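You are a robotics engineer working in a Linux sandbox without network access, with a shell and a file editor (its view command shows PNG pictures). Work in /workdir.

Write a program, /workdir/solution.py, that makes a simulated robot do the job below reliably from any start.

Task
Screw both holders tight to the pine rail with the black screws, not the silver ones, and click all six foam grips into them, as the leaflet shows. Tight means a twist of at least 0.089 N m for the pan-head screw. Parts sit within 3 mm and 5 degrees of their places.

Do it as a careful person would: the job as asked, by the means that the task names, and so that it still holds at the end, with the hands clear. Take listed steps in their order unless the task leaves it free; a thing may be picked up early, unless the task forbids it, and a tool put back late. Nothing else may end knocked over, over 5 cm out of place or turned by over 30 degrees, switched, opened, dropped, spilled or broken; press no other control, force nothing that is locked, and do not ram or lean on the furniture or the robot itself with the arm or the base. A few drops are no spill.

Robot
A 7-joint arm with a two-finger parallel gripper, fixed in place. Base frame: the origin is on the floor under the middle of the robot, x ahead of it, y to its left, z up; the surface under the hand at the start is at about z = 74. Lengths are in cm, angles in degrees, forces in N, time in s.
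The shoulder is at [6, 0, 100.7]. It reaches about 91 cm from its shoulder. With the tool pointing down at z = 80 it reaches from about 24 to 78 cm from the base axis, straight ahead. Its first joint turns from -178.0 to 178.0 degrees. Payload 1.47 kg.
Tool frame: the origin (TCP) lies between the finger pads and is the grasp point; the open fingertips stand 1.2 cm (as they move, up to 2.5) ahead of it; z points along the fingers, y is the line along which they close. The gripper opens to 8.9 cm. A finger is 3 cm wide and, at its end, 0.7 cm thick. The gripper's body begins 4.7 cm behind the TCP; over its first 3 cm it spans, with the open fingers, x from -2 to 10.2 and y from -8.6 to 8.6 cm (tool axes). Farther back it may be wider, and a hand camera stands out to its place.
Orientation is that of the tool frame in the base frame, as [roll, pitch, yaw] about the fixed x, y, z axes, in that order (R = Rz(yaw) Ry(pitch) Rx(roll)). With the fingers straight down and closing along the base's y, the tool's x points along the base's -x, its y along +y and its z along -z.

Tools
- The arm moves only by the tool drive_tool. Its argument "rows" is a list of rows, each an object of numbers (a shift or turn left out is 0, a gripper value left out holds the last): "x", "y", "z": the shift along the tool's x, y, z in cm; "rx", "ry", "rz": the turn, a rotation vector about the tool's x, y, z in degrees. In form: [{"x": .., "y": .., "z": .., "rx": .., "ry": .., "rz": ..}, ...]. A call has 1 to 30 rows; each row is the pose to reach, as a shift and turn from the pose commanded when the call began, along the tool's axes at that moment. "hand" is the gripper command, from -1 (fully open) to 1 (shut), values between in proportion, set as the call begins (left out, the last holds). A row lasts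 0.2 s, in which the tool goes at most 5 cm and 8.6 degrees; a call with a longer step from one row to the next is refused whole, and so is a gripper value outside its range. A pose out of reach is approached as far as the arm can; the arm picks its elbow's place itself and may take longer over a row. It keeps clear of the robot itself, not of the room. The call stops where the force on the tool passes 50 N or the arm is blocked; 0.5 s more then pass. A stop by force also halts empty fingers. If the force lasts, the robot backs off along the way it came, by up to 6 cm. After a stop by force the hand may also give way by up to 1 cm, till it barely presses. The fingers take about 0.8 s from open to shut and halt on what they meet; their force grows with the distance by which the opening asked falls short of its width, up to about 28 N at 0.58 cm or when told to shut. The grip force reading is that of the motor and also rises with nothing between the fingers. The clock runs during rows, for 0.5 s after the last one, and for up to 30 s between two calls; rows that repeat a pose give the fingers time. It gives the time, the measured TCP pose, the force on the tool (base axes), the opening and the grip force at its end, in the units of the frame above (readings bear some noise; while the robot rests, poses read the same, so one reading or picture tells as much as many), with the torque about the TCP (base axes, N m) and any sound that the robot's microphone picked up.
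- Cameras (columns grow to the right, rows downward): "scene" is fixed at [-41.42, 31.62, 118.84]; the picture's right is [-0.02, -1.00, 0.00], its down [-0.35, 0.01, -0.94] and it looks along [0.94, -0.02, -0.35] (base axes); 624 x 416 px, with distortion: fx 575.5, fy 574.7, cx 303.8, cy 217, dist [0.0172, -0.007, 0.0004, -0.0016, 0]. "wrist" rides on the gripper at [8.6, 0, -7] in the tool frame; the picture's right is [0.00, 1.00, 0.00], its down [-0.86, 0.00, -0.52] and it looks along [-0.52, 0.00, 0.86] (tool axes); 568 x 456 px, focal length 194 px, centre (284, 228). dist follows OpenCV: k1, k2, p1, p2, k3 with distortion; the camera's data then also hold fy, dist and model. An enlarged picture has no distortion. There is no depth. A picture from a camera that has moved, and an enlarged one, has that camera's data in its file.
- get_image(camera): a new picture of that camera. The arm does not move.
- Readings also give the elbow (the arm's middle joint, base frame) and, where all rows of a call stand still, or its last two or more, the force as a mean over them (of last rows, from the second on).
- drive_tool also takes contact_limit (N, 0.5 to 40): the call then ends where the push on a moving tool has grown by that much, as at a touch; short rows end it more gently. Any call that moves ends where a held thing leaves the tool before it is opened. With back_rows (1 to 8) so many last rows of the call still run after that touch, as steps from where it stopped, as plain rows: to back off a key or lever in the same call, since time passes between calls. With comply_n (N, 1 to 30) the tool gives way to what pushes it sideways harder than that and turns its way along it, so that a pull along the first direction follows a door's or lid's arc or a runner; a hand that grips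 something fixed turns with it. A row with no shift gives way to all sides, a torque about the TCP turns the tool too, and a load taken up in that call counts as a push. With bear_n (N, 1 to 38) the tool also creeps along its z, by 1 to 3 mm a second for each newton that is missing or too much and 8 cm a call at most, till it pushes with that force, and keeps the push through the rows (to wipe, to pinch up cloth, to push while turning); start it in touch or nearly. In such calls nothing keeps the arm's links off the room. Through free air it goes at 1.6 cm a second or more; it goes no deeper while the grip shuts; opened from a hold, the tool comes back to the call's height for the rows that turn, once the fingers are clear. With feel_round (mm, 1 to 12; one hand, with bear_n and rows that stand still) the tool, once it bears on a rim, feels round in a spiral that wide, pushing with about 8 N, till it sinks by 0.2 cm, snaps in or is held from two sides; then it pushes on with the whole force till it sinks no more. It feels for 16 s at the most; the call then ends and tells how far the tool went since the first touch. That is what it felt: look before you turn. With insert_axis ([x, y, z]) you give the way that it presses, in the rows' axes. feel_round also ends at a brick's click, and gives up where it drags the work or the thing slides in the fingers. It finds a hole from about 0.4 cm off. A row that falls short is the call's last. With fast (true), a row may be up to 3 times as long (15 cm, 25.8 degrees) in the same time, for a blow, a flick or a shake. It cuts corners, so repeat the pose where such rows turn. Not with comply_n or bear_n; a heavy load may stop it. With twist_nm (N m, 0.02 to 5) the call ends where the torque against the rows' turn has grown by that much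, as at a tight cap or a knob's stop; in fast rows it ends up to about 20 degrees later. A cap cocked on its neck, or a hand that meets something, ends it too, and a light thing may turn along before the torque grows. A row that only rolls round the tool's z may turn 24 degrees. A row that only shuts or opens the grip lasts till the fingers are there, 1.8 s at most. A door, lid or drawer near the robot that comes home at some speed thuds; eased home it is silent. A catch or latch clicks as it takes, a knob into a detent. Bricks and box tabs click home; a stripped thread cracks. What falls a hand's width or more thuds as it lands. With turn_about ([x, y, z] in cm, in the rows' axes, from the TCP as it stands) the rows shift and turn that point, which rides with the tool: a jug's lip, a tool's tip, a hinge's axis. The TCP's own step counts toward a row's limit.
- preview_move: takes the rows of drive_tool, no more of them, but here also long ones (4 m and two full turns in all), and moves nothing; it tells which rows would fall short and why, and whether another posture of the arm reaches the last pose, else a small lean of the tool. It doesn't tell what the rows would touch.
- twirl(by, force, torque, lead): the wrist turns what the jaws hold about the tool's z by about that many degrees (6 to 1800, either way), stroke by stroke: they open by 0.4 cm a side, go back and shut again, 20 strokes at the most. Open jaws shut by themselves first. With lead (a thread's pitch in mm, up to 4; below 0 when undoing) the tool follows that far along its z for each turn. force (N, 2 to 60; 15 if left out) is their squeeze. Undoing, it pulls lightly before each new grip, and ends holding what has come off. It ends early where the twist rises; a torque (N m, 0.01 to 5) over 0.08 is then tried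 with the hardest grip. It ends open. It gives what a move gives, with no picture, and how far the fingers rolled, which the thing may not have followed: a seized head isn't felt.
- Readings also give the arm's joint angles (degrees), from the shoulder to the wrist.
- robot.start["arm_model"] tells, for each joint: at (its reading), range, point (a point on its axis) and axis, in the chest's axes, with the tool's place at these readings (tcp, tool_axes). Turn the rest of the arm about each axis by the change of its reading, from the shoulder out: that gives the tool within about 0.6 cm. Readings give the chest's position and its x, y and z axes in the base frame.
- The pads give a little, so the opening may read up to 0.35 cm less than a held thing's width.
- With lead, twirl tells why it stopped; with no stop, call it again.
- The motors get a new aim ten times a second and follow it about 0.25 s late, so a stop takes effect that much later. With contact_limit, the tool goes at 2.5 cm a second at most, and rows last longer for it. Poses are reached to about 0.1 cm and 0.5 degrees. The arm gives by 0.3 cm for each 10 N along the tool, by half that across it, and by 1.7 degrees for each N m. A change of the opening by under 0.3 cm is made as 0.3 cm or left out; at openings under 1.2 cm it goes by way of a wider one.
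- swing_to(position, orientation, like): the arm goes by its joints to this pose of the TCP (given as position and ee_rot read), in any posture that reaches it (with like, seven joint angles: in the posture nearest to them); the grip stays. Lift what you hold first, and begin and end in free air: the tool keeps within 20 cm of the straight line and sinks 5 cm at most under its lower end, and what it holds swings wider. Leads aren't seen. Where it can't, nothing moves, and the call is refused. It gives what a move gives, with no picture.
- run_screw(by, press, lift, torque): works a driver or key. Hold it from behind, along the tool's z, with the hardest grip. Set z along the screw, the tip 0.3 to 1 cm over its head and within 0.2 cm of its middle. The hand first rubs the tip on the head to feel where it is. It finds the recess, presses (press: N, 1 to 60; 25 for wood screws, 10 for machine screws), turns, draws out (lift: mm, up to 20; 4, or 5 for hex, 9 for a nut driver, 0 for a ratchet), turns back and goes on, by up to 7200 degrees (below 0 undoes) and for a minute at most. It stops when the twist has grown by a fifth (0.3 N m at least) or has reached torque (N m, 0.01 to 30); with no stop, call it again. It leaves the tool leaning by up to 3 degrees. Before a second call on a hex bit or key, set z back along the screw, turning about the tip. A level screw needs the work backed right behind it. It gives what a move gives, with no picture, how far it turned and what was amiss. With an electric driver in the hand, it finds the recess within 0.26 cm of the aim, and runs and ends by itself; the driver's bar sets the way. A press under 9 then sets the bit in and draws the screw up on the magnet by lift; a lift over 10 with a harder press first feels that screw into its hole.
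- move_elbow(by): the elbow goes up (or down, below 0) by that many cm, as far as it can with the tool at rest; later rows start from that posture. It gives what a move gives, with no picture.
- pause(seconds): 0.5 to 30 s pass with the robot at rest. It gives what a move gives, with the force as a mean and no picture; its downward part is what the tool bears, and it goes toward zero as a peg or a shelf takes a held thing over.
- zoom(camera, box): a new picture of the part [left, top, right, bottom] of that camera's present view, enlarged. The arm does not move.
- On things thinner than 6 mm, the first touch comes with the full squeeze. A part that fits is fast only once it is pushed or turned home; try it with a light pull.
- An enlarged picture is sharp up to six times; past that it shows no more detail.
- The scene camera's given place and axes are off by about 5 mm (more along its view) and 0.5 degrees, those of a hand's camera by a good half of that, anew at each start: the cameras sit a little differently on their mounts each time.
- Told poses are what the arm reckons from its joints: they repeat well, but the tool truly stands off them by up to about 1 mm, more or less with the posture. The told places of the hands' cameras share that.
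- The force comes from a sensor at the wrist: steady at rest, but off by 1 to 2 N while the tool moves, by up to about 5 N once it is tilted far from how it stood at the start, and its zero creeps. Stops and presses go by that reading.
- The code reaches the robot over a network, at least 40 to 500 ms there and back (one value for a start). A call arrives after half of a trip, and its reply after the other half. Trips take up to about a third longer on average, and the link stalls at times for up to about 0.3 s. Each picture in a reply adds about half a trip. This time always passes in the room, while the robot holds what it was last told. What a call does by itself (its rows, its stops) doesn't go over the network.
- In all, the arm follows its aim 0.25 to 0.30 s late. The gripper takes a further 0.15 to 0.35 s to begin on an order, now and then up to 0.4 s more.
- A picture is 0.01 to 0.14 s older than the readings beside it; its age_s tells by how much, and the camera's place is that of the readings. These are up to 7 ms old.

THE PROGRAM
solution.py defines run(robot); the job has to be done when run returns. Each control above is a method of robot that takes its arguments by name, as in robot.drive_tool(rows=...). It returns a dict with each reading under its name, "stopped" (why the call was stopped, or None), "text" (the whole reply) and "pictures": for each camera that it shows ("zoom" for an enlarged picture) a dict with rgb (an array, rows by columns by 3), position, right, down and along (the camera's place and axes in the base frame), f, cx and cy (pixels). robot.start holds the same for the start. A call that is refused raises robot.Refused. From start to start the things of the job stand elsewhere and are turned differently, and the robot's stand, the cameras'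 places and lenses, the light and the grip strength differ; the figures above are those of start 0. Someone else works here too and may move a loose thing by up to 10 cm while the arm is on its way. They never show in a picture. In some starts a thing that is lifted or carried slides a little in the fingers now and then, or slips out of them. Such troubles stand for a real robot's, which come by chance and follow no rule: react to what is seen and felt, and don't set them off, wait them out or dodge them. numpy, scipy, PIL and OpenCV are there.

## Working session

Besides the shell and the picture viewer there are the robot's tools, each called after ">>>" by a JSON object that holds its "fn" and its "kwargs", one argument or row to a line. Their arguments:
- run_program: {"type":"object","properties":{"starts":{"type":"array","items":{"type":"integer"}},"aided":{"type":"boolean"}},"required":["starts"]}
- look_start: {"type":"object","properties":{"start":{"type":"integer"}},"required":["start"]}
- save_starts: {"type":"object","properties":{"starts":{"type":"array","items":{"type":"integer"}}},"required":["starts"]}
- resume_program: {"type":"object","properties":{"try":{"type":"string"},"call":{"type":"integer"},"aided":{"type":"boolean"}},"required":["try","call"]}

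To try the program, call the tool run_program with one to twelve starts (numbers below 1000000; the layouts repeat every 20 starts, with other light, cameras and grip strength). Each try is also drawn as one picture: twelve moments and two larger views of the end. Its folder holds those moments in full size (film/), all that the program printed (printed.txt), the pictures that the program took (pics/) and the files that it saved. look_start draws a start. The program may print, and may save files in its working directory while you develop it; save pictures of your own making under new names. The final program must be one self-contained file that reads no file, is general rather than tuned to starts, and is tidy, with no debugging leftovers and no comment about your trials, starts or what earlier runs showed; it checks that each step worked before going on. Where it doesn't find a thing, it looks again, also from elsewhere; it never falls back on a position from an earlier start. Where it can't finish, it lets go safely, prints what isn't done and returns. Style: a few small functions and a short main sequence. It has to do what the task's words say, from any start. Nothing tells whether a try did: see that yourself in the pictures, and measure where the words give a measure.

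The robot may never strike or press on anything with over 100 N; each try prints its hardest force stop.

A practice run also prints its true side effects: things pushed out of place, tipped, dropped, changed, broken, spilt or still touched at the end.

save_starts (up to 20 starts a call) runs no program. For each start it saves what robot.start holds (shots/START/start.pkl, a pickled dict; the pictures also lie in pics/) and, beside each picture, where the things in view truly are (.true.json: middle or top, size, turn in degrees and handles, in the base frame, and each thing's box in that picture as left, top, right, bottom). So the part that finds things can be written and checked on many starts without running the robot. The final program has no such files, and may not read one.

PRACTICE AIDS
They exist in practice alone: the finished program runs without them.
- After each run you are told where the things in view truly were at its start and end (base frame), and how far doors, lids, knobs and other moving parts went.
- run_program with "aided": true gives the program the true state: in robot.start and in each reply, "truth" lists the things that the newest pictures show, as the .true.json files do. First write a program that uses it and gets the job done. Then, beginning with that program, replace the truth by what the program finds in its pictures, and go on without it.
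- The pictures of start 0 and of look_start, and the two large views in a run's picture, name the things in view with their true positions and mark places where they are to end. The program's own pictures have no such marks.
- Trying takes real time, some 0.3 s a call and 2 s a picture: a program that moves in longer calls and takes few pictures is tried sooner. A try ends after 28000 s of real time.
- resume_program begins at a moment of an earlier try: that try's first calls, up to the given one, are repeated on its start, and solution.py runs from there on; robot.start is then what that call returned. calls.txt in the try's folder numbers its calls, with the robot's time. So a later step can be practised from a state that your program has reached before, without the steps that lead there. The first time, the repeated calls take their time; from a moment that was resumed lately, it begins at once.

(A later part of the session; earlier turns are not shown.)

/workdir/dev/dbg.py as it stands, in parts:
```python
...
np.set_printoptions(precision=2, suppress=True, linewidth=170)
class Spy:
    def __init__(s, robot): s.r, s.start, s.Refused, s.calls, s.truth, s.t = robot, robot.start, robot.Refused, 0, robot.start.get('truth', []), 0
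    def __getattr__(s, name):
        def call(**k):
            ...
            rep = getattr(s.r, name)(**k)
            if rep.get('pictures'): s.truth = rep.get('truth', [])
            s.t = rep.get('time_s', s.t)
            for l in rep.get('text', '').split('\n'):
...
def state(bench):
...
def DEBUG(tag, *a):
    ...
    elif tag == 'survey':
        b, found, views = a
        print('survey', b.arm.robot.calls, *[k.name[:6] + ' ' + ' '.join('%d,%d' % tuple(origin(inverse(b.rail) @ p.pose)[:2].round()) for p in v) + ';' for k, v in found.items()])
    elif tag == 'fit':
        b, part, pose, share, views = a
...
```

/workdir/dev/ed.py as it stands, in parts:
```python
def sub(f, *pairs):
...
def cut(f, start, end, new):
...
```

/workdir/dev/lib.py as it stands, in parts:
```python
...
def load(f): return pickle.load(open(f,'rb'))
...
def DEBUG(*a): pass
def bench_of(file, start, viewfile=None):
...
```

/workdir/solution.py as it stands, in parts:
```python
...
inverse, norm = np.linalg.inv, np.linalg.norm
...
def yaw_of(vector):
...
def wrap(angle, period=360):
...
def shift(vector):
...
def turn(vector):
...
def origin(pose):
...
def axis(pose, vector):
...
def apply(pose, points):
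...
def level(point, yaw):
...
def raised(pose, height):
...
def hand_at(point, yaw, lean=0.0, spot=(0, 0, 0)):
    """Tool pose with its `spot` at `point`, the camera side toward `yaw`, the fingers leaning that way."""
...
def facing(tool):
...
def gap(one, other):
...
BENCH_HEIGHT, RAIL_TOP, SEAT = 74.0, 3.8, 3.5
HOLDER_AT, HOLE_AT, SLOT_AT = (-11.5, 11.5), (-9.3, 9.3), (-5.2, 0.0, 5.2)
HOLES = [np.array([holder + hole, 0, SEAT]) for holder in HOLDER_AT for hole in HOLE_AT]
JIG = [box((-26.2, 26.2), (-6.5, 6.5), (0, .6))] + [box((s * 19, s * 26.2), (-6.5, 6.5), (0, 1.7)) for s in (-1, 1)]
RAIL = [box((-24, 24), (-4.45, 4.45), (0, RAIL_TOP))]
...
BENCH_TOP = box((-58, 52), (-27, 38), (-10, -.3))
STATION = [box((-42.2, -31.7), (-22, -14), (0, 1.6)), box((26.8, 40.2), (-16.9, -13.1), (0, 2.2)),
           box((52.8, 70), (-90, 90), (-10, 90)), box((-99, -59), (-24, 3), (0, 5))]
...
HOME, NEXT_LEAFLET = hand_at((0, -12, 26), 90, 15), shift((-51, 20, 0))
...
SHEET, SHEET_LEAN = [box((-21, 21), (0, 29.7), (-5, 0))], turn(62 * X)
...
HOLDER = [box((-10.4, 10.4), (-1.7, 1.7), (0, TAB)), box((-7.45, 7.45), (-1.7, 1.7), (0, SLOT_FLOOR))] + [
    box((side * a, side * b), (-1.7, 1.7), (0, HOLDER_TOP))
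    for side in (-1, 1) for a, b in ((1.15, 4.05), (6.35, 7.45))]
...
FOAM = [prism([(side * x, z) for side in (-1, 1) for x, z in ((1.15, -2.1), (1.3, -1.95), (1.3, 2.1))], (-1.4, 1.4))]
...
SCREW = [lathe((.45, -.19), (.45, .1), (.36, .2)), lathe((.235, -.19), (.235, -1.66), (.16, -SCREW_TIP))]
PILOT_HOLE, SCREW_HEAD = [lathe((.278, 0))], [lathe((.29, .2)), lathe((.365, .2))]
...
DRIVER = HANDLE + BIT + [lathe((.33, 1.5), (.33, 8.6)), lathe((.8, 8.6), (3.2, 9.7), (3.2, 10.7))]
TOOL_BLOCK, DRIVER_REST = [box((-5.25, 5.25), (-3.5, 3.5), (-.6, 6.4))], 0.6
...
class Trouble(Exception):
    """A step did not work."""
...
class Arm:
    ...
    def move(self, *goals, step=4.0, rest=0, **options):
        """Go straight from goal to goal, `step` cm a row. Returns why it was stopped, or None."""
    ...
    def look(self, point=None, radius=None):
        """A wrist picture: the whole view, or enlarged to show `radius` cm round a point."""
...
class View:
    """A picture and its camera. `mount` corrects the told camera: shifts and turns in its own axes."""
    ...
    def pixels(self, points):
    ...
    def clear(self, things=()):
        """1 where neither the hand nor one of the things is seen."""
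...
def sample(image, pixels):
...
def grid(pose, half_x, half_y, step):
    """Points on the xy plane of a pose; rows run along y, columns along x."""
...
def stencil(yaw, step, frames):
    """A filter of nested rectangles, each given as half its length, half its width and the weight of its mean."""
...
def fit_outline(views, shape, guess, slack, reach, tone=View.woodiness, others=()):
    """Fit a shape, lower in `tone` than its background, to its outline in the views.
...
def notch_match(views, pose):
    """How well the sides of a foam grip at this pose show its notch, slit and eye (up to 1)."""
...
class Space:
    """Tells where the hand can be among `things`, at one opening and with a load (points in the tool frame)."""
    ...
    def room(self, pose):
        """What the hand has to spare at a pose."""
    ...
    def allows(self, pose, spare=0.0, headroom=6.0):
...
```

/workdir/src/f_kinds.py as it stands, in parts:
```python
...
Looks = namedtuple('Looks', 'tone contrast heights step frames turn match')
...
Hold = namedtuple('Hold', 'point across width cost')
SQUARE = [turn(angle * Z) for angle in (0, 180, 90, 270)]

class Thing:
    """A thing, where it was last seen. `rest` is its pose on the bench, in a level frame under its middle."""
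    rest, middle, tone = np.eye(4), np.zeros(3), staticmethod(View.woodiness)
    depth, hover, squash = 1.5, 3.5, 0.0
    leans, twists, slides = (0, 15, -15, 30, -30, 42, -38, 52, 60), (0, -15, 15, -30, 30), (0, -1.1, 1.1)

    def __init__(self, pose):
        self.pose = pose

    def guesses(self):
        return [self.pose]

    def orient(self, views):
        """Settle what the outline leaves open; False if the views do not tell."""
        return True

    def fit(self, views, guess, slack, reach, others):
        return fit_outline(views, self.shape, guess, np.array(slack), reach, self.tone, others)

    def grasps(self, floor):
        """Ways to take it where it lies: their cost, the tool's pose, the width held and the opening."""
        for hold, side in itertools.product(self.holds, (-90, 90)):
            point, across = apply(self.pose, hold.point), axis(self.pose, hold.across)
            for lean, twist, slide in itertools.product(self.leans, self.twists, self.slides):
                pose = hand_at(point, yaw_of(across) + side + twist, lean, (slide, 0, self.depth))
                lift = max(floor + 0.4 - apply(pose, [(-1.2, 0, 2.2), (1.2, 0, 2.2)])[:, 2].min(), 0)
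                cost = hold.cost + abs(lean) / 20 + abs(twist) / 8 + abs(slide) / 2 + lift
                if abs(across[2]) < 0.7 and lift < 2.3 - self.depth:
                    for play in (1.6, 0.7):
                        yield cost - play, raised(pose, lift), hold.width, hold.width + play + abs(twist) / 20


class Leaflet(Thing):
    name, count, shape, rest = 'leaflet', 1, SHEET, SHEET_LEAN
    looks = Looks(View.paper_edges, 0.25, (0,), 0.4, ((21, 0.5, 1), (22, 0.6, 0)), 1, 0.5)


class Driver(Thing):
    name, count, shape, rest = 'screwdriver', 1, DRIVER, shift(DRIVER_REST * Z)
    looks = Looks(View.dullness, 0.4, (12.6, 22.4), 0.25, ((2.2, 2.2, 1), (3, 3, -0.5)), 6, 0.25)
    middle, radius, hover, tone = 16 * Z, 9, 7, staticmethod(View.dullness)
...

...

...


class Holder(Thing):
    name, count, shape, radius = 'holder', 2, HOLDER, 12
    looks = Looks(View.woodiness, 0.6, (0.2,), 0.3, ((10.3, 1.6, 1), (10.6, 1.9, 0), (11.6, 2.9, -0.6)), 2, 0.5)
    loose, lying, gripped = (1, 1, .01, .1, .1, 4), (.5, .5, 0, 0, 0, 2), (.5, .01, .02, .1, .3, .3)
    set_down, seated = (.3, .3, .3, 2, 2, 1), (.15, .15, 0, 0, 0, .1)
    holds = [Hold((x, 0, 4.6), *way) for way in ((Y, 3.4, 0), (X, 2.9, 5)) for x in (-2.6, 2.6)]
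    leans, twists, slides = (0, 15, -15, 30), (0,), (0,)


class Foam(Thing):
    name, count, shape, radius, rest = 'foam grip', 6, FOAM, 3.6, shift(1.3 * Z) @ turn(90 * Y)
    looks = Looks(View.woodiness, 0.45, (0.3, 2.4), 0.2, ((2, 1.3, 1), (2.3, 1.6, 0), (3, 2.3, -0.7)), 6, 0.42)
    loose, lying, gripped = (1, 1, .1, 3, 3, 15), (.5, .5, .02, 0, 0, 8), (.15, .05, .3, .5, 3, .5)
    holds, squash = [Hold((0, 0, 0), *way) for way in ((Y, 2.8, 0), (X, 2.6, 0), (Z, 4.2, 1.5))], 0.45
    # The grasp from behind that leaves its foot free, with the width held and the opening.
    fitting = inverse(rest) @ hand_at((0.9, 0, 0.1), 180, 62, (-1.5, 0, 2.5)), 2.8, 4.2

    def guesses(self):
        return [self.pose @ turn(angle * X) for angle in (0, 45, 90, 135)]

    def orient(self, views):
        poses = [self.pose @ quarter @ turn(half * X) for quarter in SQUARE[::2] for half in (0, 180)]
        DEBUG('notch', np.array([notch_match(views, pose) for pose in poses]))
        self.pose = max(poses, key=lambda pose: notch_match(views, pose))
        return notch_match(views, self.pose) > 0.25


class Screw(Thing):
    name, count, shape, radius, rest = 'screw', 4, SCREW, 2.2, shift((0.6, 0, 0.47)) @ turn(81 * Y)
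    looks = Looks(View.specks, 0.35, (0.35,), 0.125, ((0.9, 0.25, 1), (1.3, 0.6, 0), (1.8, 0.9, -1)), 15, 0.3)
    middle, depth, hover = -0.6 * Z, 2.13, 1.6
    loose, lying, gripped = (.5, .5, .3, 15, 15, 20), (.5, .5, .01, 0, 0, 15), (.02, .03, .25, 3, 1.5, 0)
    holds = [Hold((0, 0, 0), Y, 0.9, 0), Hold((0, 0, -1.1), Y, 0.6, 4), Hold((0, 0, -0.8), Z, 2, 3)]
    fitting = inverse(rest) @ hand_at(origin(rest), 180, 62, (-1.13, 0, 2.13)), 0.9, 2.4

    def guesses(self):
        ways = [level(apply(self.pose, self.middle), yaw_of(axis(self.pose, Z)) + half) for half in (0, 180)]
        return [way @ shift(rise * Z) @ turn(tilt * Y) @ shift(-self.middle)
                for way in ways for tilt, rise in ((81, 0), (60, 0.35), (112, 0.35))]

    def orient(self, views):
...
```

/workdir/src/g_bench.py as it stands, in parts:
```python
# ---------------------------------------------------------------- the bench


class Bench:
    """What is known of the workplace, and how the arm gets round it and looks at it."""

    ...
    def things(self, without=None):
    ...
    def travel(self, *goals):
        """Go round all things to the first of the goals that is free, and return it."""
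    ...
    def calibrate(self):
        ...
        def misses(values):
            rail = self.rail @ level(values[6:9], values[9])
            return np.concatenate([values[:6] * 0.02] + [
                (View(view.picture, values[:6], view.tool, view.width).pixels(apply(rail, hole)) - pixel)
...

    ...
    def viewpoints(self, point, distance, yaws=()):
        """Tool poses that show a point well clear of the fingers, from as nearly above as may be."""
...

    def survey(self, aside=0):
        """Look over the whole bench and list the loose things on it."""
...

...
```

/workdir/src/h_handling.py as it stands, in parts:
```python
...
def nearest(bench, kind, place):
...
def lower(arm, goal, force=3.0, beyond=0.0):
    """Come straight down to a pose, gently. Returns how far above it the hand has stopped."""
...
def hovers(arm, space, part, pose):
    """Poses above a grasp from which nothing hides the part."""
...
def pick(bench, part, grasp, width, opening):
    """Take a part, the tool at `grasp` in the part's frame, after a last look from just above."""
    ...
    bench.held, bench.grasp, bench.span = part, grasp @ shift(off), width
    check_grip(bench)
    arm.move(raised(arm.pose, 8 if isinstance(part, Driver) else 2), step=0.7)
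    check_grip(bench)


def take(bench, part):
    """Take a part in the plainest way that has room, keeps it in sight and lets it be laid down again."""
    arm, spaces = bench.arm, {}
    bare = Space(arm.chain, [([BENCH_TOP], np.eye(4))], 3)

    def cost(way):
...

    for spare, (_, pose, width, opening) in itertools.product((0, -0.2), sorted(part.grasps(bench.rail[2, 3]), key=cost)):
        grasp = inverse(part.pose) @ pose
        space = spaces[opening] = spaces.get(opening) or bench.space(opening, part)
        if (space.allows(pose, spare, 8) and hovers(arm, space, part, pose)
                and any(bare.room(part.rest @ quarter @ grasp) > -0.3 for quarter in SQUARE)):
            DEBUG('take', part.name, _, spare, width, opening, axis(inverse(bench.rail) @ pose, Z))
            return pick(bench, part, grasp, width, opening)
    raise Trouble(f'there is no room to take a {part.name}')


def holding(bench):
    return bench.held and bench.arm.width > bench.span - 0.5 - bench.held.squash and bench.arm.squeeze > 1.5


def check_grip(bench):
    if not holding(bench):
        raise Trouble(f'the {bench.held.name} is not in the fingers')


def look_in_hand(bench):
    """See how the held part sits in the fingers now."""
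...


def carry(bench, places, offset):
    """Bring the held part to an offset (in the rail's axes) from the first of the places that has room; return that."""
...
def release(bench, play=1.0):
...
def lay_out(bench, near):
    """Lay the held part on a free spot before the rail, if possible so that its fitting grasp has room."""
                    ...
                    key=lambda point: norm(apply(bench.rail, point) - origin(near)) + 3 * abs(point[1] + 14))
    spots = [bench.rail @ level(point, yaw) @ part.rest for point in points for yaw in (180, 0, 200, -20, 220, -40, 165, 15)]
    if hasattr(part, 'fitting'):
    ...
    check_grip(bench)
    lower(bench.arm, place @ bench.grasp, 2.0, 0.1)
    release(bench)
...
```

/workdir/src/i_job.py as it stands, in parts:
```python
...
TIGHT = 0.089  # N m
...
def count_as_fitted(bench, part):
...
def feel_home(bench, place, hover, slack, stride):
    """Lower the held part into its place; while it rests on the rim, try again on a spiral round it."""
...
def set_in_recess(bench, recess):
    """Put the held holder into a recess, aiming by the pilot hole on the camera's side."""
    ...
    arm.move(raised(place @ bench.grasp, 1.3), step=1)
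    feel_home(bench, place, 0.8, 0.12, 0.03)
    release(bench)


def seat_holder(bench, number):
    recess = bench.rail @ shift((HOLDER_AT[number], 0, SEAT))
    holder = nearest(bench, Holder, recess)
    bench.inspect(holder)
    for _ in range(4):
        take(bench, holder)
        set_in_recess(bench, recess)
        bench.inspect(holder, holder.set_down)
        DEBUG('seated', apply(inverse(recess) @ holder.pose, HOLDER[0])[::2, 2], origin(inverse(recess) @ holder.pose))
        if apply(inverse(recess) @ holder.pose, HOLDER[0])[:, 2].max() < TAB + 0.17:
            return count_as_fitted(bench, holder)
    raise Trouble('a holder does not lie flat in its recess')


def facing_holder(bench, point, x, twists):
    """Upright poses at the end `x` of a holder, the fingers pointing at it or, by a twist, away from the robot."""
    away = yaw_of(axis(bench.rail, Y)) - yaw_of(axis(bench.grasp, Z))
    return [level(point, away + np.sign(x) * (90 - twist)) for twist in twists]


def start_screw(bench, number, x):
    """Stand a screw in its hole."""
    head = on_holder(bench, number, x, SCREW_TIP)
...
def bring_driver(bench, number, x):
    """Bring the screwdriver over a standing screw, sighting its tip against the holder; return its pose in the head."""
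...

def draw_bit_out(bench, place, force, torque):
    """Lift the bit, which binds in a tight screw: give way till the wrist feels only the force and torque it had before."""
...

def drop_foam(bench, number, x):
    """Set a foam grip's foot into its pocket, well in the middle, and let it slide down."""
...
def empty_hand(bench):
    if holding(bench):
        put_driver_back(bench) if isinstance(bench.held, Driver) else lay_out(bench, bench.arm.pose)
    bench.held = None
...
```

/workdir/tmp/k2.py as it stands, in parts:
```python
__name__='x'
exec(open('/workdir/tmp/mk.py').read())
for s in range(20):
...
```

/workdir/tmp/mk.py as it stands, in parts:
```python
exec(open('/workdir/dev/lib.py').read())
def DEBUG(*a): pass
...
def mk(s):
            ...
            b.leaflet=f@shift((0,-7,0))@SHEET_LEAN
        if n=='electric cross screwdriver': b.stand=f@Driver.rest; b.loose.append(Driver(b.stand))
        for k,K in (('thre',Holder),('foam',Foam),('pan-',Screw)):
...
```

```bash
cd /workdir && grep -h " H " runs/046*/log.txt | grep -v "tilt [01]$" | tr -s ' '; grep -B6 "fit 352" runs/046_start13/log.txt | tr -s ' ' | cut -c1-110; head -1 runs/046_start13/log.txt; python dev/ov.py 046_start13 3 0.7 fit0177,fit0342,fit0352
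```

```text
 fit 337 screw H 0.83 [-0. 0. 0.07] [2. 0. 0.] err [-0.01 0.07 0.05] tilt 2
 fit 390 screw H 0.8 [-0. -0. 0.1] [ 1. 0. -0.] err [-0.01 -0.01 0.1 ] tilt 2
 fit 333 screw H 0.77 [-0. -0.01 -0.02] [ 2. 1. -0.] err [0.02 0. 0.01] tilt 2
 fit 553 screw H 0.68 [-0. -0. 0.03] [1. 0. 0.] err [-0.04 -0.06 0.14] tilt 2
 fit 664 screw H 0.75 [0. 0. 0.14] [ 1. -0. -0.] err [-0.02 -0.01 0.09] tilt 2
 fit 845 screw H 0.76 [ 0. -0. 0.25] [ 0. -0. -0.] err [-0.14 -0.02 0.1 ] tilt 3
 fit 200 screw H 0.99 [-0.01 -0. 0.03] [-2. 1. 0.] err [-0.02 0.03 0.04] tilt 2
 fit 330 screw H 0.96 [-0.01 0. 0.03] [-1. 1. -0.] err [0.03 0.05 0.04] tilt 2
 fit 460 screw H 0.71 [-0.01 0. 0.03] [-1. 1. 0.] err [0.05 0.02 0.06] tilt 2
 fit 561 screw H 0.95 [-0.01 0. 0. ] [-2. 0. 0.] err [ 0.12 -0.03 0.02] tilt 2
 fit 303 screw H 0.65 [-0. 0.01 0. ] [1. 0. 0.] err [-0.08 -0.04 -0.09] tilt 2
 fit 352 screw H 0.74 [0. 0. 0.08] [-0. 0. -0.] err [ 0.01 0.08 -0.07] tilt 12
 fit 434 screw H 0.65 [-0. 0.01 0.09] [ 2. 0. -0.] err [ 0.04 -0.01 0.1 ] tilt 2
 fit 548 screw H 0.67 [0. 0. 0.11] [-0. 0. 0.] err [ 0.04 -0. 0.03] tilt 2
 fit 339 screw H 0.99 [-0.01 -0.01 -0.01] [-1. 1. 0.] err [-0.1 0.03 -0.01] tilt 2
 fit 435 screw H 0.68 [-0. 0. 0.08] [-1. 0. -0.] err [0.04 0.01 0.11] tilt 2
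 fit 640 screw H 0.7 [-0. 0.01 0.07] [ 2. -0. 0.] err [ 0.02 -0.06 0.15] tilt 2
 take screw -1.6 0 0.9 2.5 [ 0. -0. -1.]
 fit 322 screw 1 0.89 [-0. 0.07 0. ] [-0. -0. 0.] err [ 0.06 0.05 -0.1 ] tilt 81
 lowered 0.01
 fit 338 screw 2 0.55 [-0.07 -0.12 0.05] [ 4. -12. 1.] err [-0.09 0.14 -0.15] tilt 81
 fit 342 screw 1 0.71 [-0.05 0.11 -0.13] [-2. 0. 1.] err [ 0.04 0.04 -0.15] tilt 81
 lowered 0.04
 fit 352 screw H 0.74 [0. 0. 0.08] [-0. 0. -0.] err [ 0.01 0.08 -0.07] tilt 12
  calibrated 18 [-0.21  0.01 -0.68  0.14 -0.05 -0.27 -0.56  0.33 -0.15  0.09] 0.05
3 3
```

View /workdir/tmp/a.png

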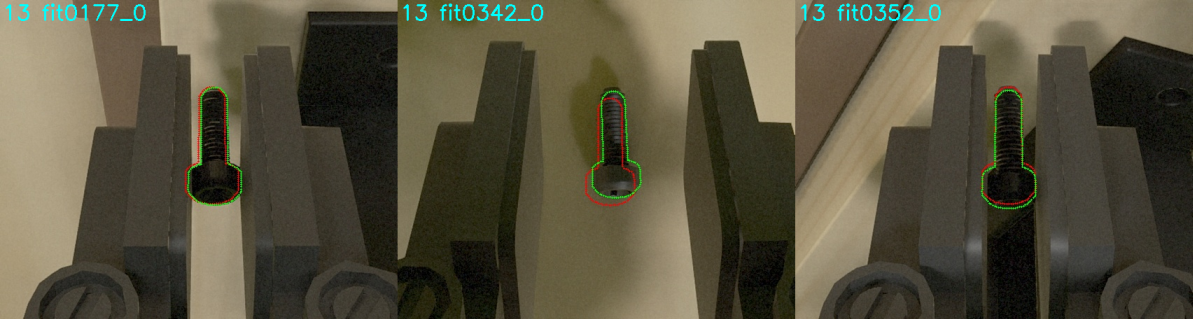

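```bash
cd /workdir && python - <<'E'
import sys; sys.path.insert(0,'/workdir/dev')
from ed import *
cut('src/f_kinds.py', "class Thing:", "class Leaflet(", '''class Thing:
    """A thing, where it was last seen.

    `rests` are its poses on a level surface, in a frame under its middle, the usual one first. `loose`, `lying` and
    `gripped` tell how far its pose may be off (see fit_outline) when seen from afar, from close by and in the fingers.
    """
    rests, middle, tone = [np.eye(4)], np.zeros(3), staticmethod(View.woodiness)
    depth, hover, squash = 1.5, 3.5, 0.0
    leans, twists, slides = (0, 15, -15, 30, -30, 42, -38, 52, 60), (0, -15, 15, -30, 30), (0, -1.1, 1.1)
    yaws, tilts = (0, 180), (25 * X, -25 * X, 25 * Y, -25 * Y)

    def __init__(self, pose):
        self.pose = pose

    def yaw(self):
        return yaw_of(axis(self.pose @ inverse(self.rests[0]), X))

    def guesses(self, floor, tilts=(0 * X,)):
        """How it may lie on a surface at this height; with `tilts`, propped up on an edge."""
        point = [*apply(self.pose, self.middle)[:2], floor]
        return [raised(level(point, self.yaw() + yaw), norm(tilt) / 60) @ turn(tilt) @ rest
                for yaw, tilt, rest in itertools.product(self.yaws, tilts, self.rests)]

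    def orient(self, views):
        """Settle what the outline leaves open; False if the views do not tell."""
        return True

    def fit(self, views, guess, slack, reach, others):
        return fit_outline(views, self.shape, guess, np.array(slack), reach, self.tone, others)

    def grasps(self, floor):
        """Ways to take it where it lies and lay it down as usual: their cost, the tool's pose, the width and the opening."""
        for hold, side in itertools.product(self.holds, (-90, 90)):
            point, across = apply(self.pose, hold.point), axis(self.pose, hold.across)
            for lean, twist, slide in itertools.product(self.leans, self.twists, self.slides):
                pose = hand_at(point, yaw_of(across) + side + twist, lean, (slide, 0, self.depth))
                lift = max(floor + 0.4 - apply(pose, [(-1.2, 0, 2.2), (1.2, 0, 2.2)])[:, 2].min(), 0)
                slant = 1 + min((self.rests[0] @ quarter @ inverse(self.pose) @ pose)[2, 2] for quarter in SQUARE)
                cost = hold.cost + abs(lean) / 20 + abs(twist) / 8 + abs(slide) / 2 + lift
                if abs(across[2]) < 0.7 and lift < 2.3 - self.depth and slant < 0.55:
                    for play in (1.6, 0.7):
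                        yield cost - play, raised(pose, lift), hold.width, hold.width + play + abs(twist) / 20


''')
sub('src/f_kinds.py', "name, count, shape, rest = 'leaflet', 1, SHEET, SHEET_LEAN", "name, count, shape, rests = 'leaflet', 1, SHEET, [SHEET_LEAN]",
"name, count, shape, rest = 'screwdriver', 1, DRIVER, shift(DRIVER_REST * Z)", "name, count, shape, rests = 'screwdriver', 1, DRIVER, [shift(DRIVER_REST * Z)]")
cut('src/f_kinds.py', "class Holder(", None, '''class Holder(Thing):
    name, count, shape, radius = 'holder', 2, HOLDER, 12
    rests, tilts = [np.eye(4), shift((0, 1.5, 1.7)) @ turn(90 * X)], (20 * X, -20 * X, 12 * Y, -12 * Y)
    looks = Looks(View.woodiness, 0.6, (0.2,), 0.3, ((10.3, 1.6, 1), (10.6, 1.9, 0), (11.6, 2.9, -0.6)), 2, 0.4)
    loose, lying, gripped = (1, 1, .01, .1, .1, 4), (.5, .5, 0, 0, 0, 2), (.5, .01, .02, .1, .3, .3)
    set_down, seated = (.3, .3, .3, 2, 2, 1), (.15, .15, 0, 0, 0, .1)
    holds = [Hold((x, 0, 4.6), *way) for way in ((Y, 3.4, 0), (X, 2.9, 5)) for x in (-2.6, 2.6)]
    twists, slides = (0,), (0,)

    def fit(self, views, guess, slack, reach, others):
        sunk = abs(guess[2, 3] - BENCH_HEIGHT - SEAT) < 0.25
        shape = [np.maximum(piece, (-99, -99, sunk * (RAIL_TOP - SEAT))) for piece in HOLDER]
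        return fit_outline(views, shape, guess, np.array(slack), reach, self.tone, others)


class Foam(Thing):
    name, count, shape, radius = 'foam grip', 6, FOAM, 3.6
    rests, yaws = [shift(1.3 * Z) @ turn(90 * Y), shift(2.1 * Z)], (0, 45, 90, 135)
    looks = Looks(View.woodiness, 0.45, (0.3, 2.4), 0.2, ((2, 1.3, 1), (2.3, 1.6, 0), (3, 2.3, -0.7)), 6, 0.35)
    loose, lying, gripped = (1, 1, .05, .5, .5, 15), (.5, .5, .02, 0, 0, 8), (.15, .05, .3, .5, 3, .5)
    holds, squash = [Hold((0, 0, 0), *way) for way in ((Y, 2.8, 0), (X, 2.6, 0), (Z, 4.2, 1.5))], 0.45
    # The grasp from behind that leaves its foot free, with the width held and the opening.
    fitting = inverse(rests[0]) @ hand_at((0.9, 0, 0.1), 180, 62, (-1.5, 0, 2.5)), 2.8, 4.2

    def orient(self, views):
        poses = [self.pose @ quarter @ turn(half * X) for quarter in SQUARE[::2] for half in (0, 180)]
        DEBUG('notch', np.array([notch_match(views, pose) for pose in poses]))
        self.pose = max(poses, key=lambda pose: notch_match(views, pose))
        return notch_match(views, self.pose) > 0.25


class Screw(Thing):
    name, count, shape, radius = 'screw', 4, SCREW, 2.2
    rests, tilts = [shift((0.6, 0, 0.47)) @ turn(81 * Y), shift(0.2 * Z) @ turn(180 * Y)], (-21 * Y, 31 * Y)
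    looks = Looks(View.specks, 0.35, (0.35,), 0.125, ((0.9, 0.25, 1), (1.3, 0.6, 0), (1.8, 0.9, -1)), 15, 0.25)
    middle, depth, hover = -0.6 * Z, 2.13, 1.6
    loose, lying, gripped = (.5, .5, .05, .5, .5, 20), (.5, .5, .01, 0, 0, 15), (.02, .03, .25, 3, 1.5, 0)
    holds = [Hold((0, 0, 0), Y, 0.9, 0), Hold((0, 0, -1.1), Y, 0.6, 4), Hold((0, 0, -0.8), Z, 2, 3)]
    fitting = inverse(rests[0]) @ hand_at(origin(rests[0]), 180, 62, (-1.13, 0, 2.13)), 0.9, 2.4

    def orient(self, views):
        shank = axis(self.pose, Z)
        self.pose = level(origin(self.pose), yaw_of(shank)) @ turn(np.degrees(np.arccos(np.clip(shank[2], -1, 1))) * Y)
        return True


def search(views, area, kind, known):
    """What the views seem to show of this kind on an area (its pose and half sizes), with how well it matches."""
    looks = kind.looks
    points = np.float32(grid(*area, looks.step))
    total = count = np.zeros(points.shape[:2])
    for view in views:
        shown, tone = view.clear(known), looks.tone(view)
        layers = [view.pixels(points + height * Z) for height in looks.heights]
        seen = np.min([sample(shown, pixels) for pixels in layers], 0)
        tones = np.max([sample(tone, pixels) for pixels in layers], 0)
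        if seen.any():
            total = total + seen * np.clip((np.percentile(tones[seen > 0], 65) - tones) / looks.contrast, 0, 1)
            count = count + seen
    yaws, plan = range(-90, 90, looks.turn), np.float32(total / np.maximum(count, 1))
    scores = np.array([cv2.filter2D(plan, -1, stencil(yaw, looks.step, looks.frames), borderType=cv2.BORDER_CONSTANT)
                       for yaw in yaws])
    best, found = scores.max(0), []
    while best.max() > looks.match:
        row, column = np.unravel_index(best.argmax(), best.shape)
        spot = level(points[row, column], yaw_of(axis(area[0], X)) + yaws[scores[:, row, column].argmax()])
        found.append((kind(spot @ kind.rests[0]), best.max()))
        length, width, _ = looks.frames[0]
        best[(abs(apply(inverse(spot), points)[..., :2]) < (length + width + .6, 1.5 * width + .6)).all(2)] = 0
    return found


''')
cut('src/g_bench.py', "    def fit(", None, '''    def fit(self, part, views, guesses, slack, reach, least=0.4):
        """Bring a part's pose up to date from the views. Returns the share of its outline seen, or 0 if under `least`."""
        others = self.things(part)[2:] + [(RAIL, self.rail)] * int(part.pose[2, 3] < BENCH_HEIGHT + 3)
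        if self.held not in (None, part):
            others.append((self.held.shape, self.arm.pose @ inverse(self.grasp)))
        pose, share = max((part.fit(views, guess, slack, reach, others) for guess in guesses), key=lambda fit: fit[1])
        DEBUG('fit', self, part, pose, share, views)
        if share < least:
            return 0
        part.pose = pose
        return share

    def two_views(self, part):
        """Close views of a part from its two sides."""
        point, space, views, yaw = apply(part.pose, part.middle), self.space(), [], facing(self.arm.pose)
        yaw += wrap(part.yaw() - yaw, 180)
        poses = self.viewpoints(point, 17 + part.radius, (yaw, yaw + 180))
        pairs = ([pose @ shift(side * Y) for side in (-base, base)] for base in (10, 4) for pose in poses)
        for pose in next((pair for pair in pairs if all(space.allows(pose, 1, 2) for pose in pair)), []):
            self.travel(pose)
            views.append(self.arm.look(point, part.radius + 0.5))
        if not views:
            self.mistakes.append(part.pose)
            raise Trouble(f'there is no room to look at a {part.name}')
        return views

    def floor(self, part):
        """The height of the bench, the jig or the rail under a part."""
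        point = apply(inverse(self.rail) @ part.pose, part.middle)
        tops = [piece[-1, 2] for piece in JIG + RAIL if (abs(point - piece.mean(0)) < np.ptp(piece, axis=0) / 2)[:2].all()]
        return self.rail[2, 3] + max(tops, default=0)

    def inspect(self, part):
        """Look closely at a loose part. Returns whether it is seen to lie flat in the usual way, and which way round."""
        views, floor, reach = self.two_views(part), self.floor(part), min(0.2 * part.radius, 1.5)
        flat = self.fit(part, views, part.guesses(floor), part.loose, reach)
        askew = flat < 0.7 and self.fit(part, views, part.guesses(floor, part.tilts), ASKEW, reach, max(flat + 0.15, 0.45))
        if not flat and not askew:
            self.mistakes.append(part.pose)
            raise Trouble(f'a {part.name} is not where it was seen')
        return part.orient(views) and not askew and abs(part.pose[2, 2] - part.rests[0][2, 2]) < 0.1


''')
sub('src/g_bench.py', "# ---------------------------------------------------------------- the bench\n\n", "# ---------------------------------------------------------------- the bench\n\nASKEW = (1, 1, 0.5, 15, 15, 15)\n\n",
"[values[:6] * 0.02] + [", "[values[:6] * 0.02, values[8:9] * 0.5] + [")
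cut('src/g_bench.py', "    def survey(", "    def fit(", '''    def find(self, kind, views, known):
        """The likeliest things of a kind that are still to be fitted: on the bench or, if dropped, on the rail."""
        fixed = [(RAIL + STATION[:2] + JIG[kind is Screw:], self.rail), (SHEET, self.rail @ NEXT_LEAFLET @ SHEET_LEAN)]
        seen = search(views, (self.rail @ shift((-3.5, 5.5, 0)), 54.5, 32.2), kind, known + fixed)
        if self.stand is not None:
            holes = [(SCREW_HEAD, self.rail @ shift(hole)) for hole in HOLES]
            seen += search(views, (raised(self.rail, RAIL_TOP), 24, 4.45), kind, known + holes)
        seen.sort(key=lambda found: 0.25 * sum(gap(found[0].pose, pose) < 1.5 for pose in self.mistakes) - found[1])
        DEBUG('scores', kind.name, np.array([score for _, score in seen[:kind.count + 2]]))
        return [part for part, _ in seen[:kind.count - sum(type(part) is kind for part in self.fitted)]]

    def survey(self, aside=0):
        """Look over the whole bench and list the loose things on it."""
        views, wide = [], []
        for x, y in [(x, -13) for x in (36, 17, -2, -22, -43)] + [(x, 12) for x in (-43, -22, -2, 17, 36)]:
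            point = apply(self.rail, (x + aside, y + aside, 0))
            self.travel(*self.viewpoints(point, 41))
            views.append(self.arm.look(point, 21))
            wide += [self.arm.look(point, 60)] if x > 0 else []
        known, found = [(part.shape, part.pose) for part in self.fitted], {}
        for kind in (Leaflet, Driver, Holder, Foam, Screw):
            found[kind] = self.find(kind, views + wide * (kind is Driver), known)
            known += [(kind.shape + TOOL_BLOCK * (kind is Driver), part.pose) for part in found[kind]]
        DEBUG('survey', self, found, views + wide)
        if self.stand is None:
            if not (found[Leaflet] and found[Driver]):
                raise Trouble('the leaflet or the screwdriver is not in sight')
            self.leaflet, self.stand = found[Leaflet][0].pose, found[Driver][0].pose
        self.loose = found[Driver] + found[Holder] + found[Foam] + found[Screw]

''')
sub('src/h_handling.py', """    bare = Space(arm.chain, [([BENCH_TOP], np.eye(4))], 3)
""", "", """        if (space.allows(pose, spare, 8) and hovers(arm, space, part, pose)
                and any(bare.room(part.rest @ quarter @ grasp) > -0.3 for quarter in SQUARE)):""", """        if space.allows(pose, spare, 8) and hovers(arm, space, part, pose):""",
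"        grasp = inverse(part.pose) @ pose\n", "", "            return pick(bench, part, grasp, width, opening)\n    raise", "            return pick(bench, part, inverse(part.pose) @ pose, width, opening)\n    raise",
"part.grasps(bench.rail[2, 3])", "part.grasps(bench.floor(part))", "has room, keeps it in sight and lets it be laid down again.", "has room and keeps it in sight.",
"@ part.rest for point", "@ part.rests[0] for point")
sub('src/f_kinds.py', """    def fit(self, views, guess, slack, reach, others):
        about""", """    def guesses(self, floor, tilts=()):
        return [self.pose]

    def fit(self, views, guess, slack, reach, others):
        about""")
cut('src/i_job.py', "def seat_holder(", "def facing_holder(", '''def seat_holder(bench, number):
    recess = bench.rail @ shift((HOLDER_AT[number], 0, SEAT))
    holder = nearest(bench, Holder, recess)
    upright = bench.inspect(holder)
    for _ in range(5):
        take(bench, holder)
        if not upright:
            lay_out(bench, recess)
            upright = bench.inspect(holder)
            continue
        place = set_in_recess(bench, recess)
        if not bench.fit(holder, bench.two_views(holder), [place], holder.set_down, 1):
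            break
        corners = apply(inverse(place) @ holder.pose, HOLDER[0]) - HOLDER[0]
        DEBUG('seated', corners[::2, 2], origin(inverse(recess) @ holder.pose))
        if abs(corners).max() < 0.45 and np.ptp(corners[:, 2]) < 0.2 and corners[:, 2].mean() < 0.16:
            holder.pose = level([*holder.pose[:2, 3], recess[2, 3]], holder.yaw())
            return count_as_fitted(bench, holder)
    raise Trouble('a holder does not lie flat in its recess')


''')
sub('src/i_job.py', "    feel_home(bench, place, 0.8, 0.12, 0.03)\n    release(bench)\n", "    feel_home(bench, place, 0.8, 0.12, 0.03)\n    release(bench)\n    return place\n")
cut('src/i_job.py', "def draw_bit_out(", "def drop_foam(", '''def ease(bench, height, force, torque):
    """Slide the screwdriver's tip up or down to a height, giving way to whatever adds to the wrist's force and torque."""
    arm = bench.arm
    for count in range(40):
        tip, push = arm.pose @ inverse(bench.grasp), arm.force - force
        twist = (arm.torque - torque - np.cross(origin(tip) - origin(arm.pose), push) / 100)[2]
        way = height - tip[2, 3]
        drag = -np.sign(way) * push[2]
        DEBUG('ease', way, push, twist)
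        if abs(way) < 0.2:
            return
        free = drag < -2 or drag < 1.5 and abs(twist) < 0.1
        step = np.clip(way, -0.5, 0.3) if free else 0.12 * np.sign(way * (3 - drag))
        back = np.clip(6 * twist, -2, 2) + (-1) ** count * (drag > 1.5)
        arm.move(shift([*np.clip(0.05 * push[:2], -0.15, 0.15), step]) @ tip @ turn(back * Z) @ bench.grasp, rest=3)
        check_grip(bench)
    raise Trouble('the bit sticks')


def drive_screw(bench, number, x):
    """Drive a screw till the clutch clicks, with its head down on the holder."""
    arm, place = bench.arm, bring_driver(bench, number, x)
    aim = place @ bench.grasp
    arm.move(raised(aim, 1), rest=3)
    force, torque = arm.force, arm.torque
    above = lower(arm, aim, 2, 0.4)
    DEBUG('touch', above, origin(inverse(place) @ arm.pose @ inverse(bench.grasp)))
    tight = press(arm, aim, 'click', 20) and arm.pose[2, 3] < aim[2, 3] - 0.85 and arm.torque[2] - torque[2] > TIGHT
    ease(bench, place[2, 3], force, torque)
    arm.move(raised(arm.pose, 2), step=1)
    if not tight:
        raise Trouble('a screw is not tight')


def put_driver_back(bench):
    arm = bench.arm
    if bench.held:
        place = carry(bench, [bench.stand], 8 * Z)
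        force, torque = arm.force, arm.torque
        feel_home(bench, raised(place, 5.2), 1.8, 0.55, 0.2)
        ease(bench, place[2, 3] + 0.5, force, torque)
        lower(arm, place @ bench.grasp, 4, 0.2)
        release(bench, 2)


''')
sub('src/i_job.py', """    if holding(bench):
        put""", """    if bench.held and bench.arm.width > 0.15 and bench.arm.squeeze > 1.5:
        put""")
cut('src/h_handling.py', "def holding(", "def look_in_hand(", '''def check_grip(bench):
    if abs(bench.arm.width - bench.span) > 0.5 + bench.held.squash or bench.arm.squeeze < 1.5:
        raise Trouble(f'the {bench.held.name} is not in the fingers as it should be')


''')
sub('src/h_handling.py', "    check_grip(bench)\n    lower(bench.arm, place @ bench.grasp, 2.0, 0.1)", "    lower(bench.arm, place @ bench.grasp, 2.0, 0.1)")
sub('dev/dbg.py', "        b, found, views = a\n", "        b, found, views = a\n        if b.stand is not None or 1: pickle.dump(([(v.picture, v.tool, v.width) for v in views], state(b), b.arm.robot.seen), open(f'survey{b.arm.robot.calls:04d}.pkl', 'wb')); b.arm.robot.seen = {}\n",
"            if rep.get('pictures'): s.truth = rep.get('truth', [])\n", "            if rep.get('pictures'): s.truth = rep.get('truth', []); s.seen = dict(s.seen); s.seen[s.calls] = s.truth; s.seen = {k: v for k, v in s.seen.items() if k > s.calls - 45}\n", "class Spy:\n", "class Spy:\n    seen = {}\n")
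sub('tmp/mk.py', "Driver.rest", "Driver.rests[0]", "K.rest", "K.rests[0]")
E
cat src/*.py dev/dbg.py tmp/quiet.py > solution.py
cat > tmp/ins.py <<'E'
exec(open('/workdir/dev/lib.py').read())
import os,collections
res=collections.defaultdict(list)
for f in sorted(glob.glob('runs/'+sys.argv[1]+'*/fit*_1.pkl'))[::int(sys.argv[2])]:
    d=os.path.dirname(f); n=f[-10:-6]; kind,guess,pose,st=load(f'{d}/pose{n}.pkl')
    if kind in('Driver',) or guess[2,3]>77: continue
    b=bench_of(f'{d}/pose{n}.pkl',int(d.split('start')[1])); b.mistakes=[]
    p=min((p for p in b.loose if type(p).__name__==kind),key=lambda p:gap(p.pose,guess))
    vs=[view(f'{d}/fit{n}_{k}.pkl') for k in (0,1)]; b.two_views=lambda p:vs
    sh=[]; DEBUG=lambda tag,*a: sh.append(round(a[3],2)) if tag=='fit' else 0
    t=time.time()
    try: ok=b.inspect(p)
    except Trouble: ok='LOST'
    res[kind].append((sh[0],time.time()-t))
    if ok!=True or sh[0]<.55: print(d[5:],n,kind,ok,*sh,origin(inverse(b.rail)@p.pose),round(np.degrees(np.arccos(p.pose[2,2]))))
for k,v in res.items(): print(k,len(v),np.percentile([x[0] for x in v],[0,10,50]),np.max([x[1] for x in v]))
E
python tmp/ins.py 046 1 & python tmp/ins.py 031 2 > tmp/o.txt; wait; cat tmp/o.txt; du -sh runs; df -h . | tail -1
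```

```text
046_start11 0082 Screw False 0.32 0.82 [10.42 -6.27  1.13] 59
046_start12 0713 Screw LOST 0.07 0.14 [-16.9    5.13   0.47] 81
046_start12 0758 Screw LOST 0.0 0.0 [24.28 22.83  0.47] 81
046_start12 0802 Screw LOST 0.27 0.32 [ 29.85 -12.37   0.47] 81
046_start12 0844 Screw LOST 0.0 0.0 [18.23  5.13  0.47] 81
046_start12 0884 Screw LOST 0.13 0.17 [ 37.47 -12.13   0.47] 81
046_start13 0290 Screw True 0.53 0.66 [ -2.77 -11.79   0.49] 81
046_start13 0338 Screw True 0.45 0.56 [  3.42 -13.93   0.49] 81
046_start13 0403 Screw LOST 0.21 0.22 [-17.97   5.17   0.47] 81
046_start13 0444 Screw LOST 0.23 0.0 [41.8   6.39  0.47] 81
046_start13 0483 Screw LOST 0.1 0.09 [43.52 13.83  0.47] 81
046_start13 0518 Screw LOST 0.23 0.24 [24.53 29.08  0.47] 81
046_start13 0557 Screw LOST 0.13 0.24 [24.03 26.33  0.47] 81
046_start8 0217 Screw LOST 0.0 0.27 [-16.9    5.25   0.47] 81
Holder 14 [0.71 0.72 0.79] 0.4284806251525879
Screw 65 [0.   0.16 0.77] 0.5462725162506104
031_start0 0682 Foam False 0.75 [-21.91  18.53   1.31] 90
031_start9 0096 Screw True 0.44 0.59 [14.64  7.17  0.53] 81
031_start9 0593 Foam False 0.92 [-37.07   0.05   1.36] 90
031_start9 0650 Foam False 0.85 [-33.91  14.09   1.39] 90
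031_start9 0828 Foam False 0.7 [-45.05  -7.68   1.36] 90
Holder 7 [0.75 0.76 0.83] 0.292743444442749
Screw 27 [0.44 0.62 0.8 ] 0.5171525478363037
Foam 13 [0.64 0.69 0.79] 2.248260021209717
2.9G	runs
/dev/vda        252G  4.4G   77G   6% /
```

```bash
cd /workdir && ls && wc -l src/*.py dev/*.py && cat tmp/quiet.py && ls runs 2>/dev/null | tail -5; ls -d */ | head -50
```

```text
dev
pics
runs
s2
shots
solution.py
src
start0
surv
tmp
   96 src/a_geometry.py
   70 src/b_shapes.py
  101 src/c_arm.py
  191 src/d_vision.py
   58 src/e_space.py
  150 src/f_kinds.py
  172 src/g_bench.py
  135 src/h_handling.py
  273 src/i_job.py
  110 dev/base.py
  116 dev/dbg.py
    9 dev/ed.py
   50 dev/lib.py
   10 dev/mont.py
   13 dev/ov.py
   11 dev/show.py
   29 dev/vis.py
   31 dev/vision.py
 1625 total
import builtins, io
_log = open('log.txt', 'w', buffering=1); _seen = []
def print(*a, **k):
    builtins.print(*a, **k, file=_log)
    t = ' '.join(map(str, a))
    if any(w in t for w in ('Trouble', 'Not done', 'STOPPED', 'thud', 'crack', 'Done', '!!')) and t[:8] + str(len(t) * (t[0] != 'N')) not in _seen[-1:]:
        builtins.print(t[:110]); _seen.append(t[:8] + str(len(t) * (t[0] != 'N')))
046_start11
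046_start12
046_start13
046_start14
046_start8
dev/
pics/
runs/
s2/
shots/
src/
start0/
surv/
tmp/
```

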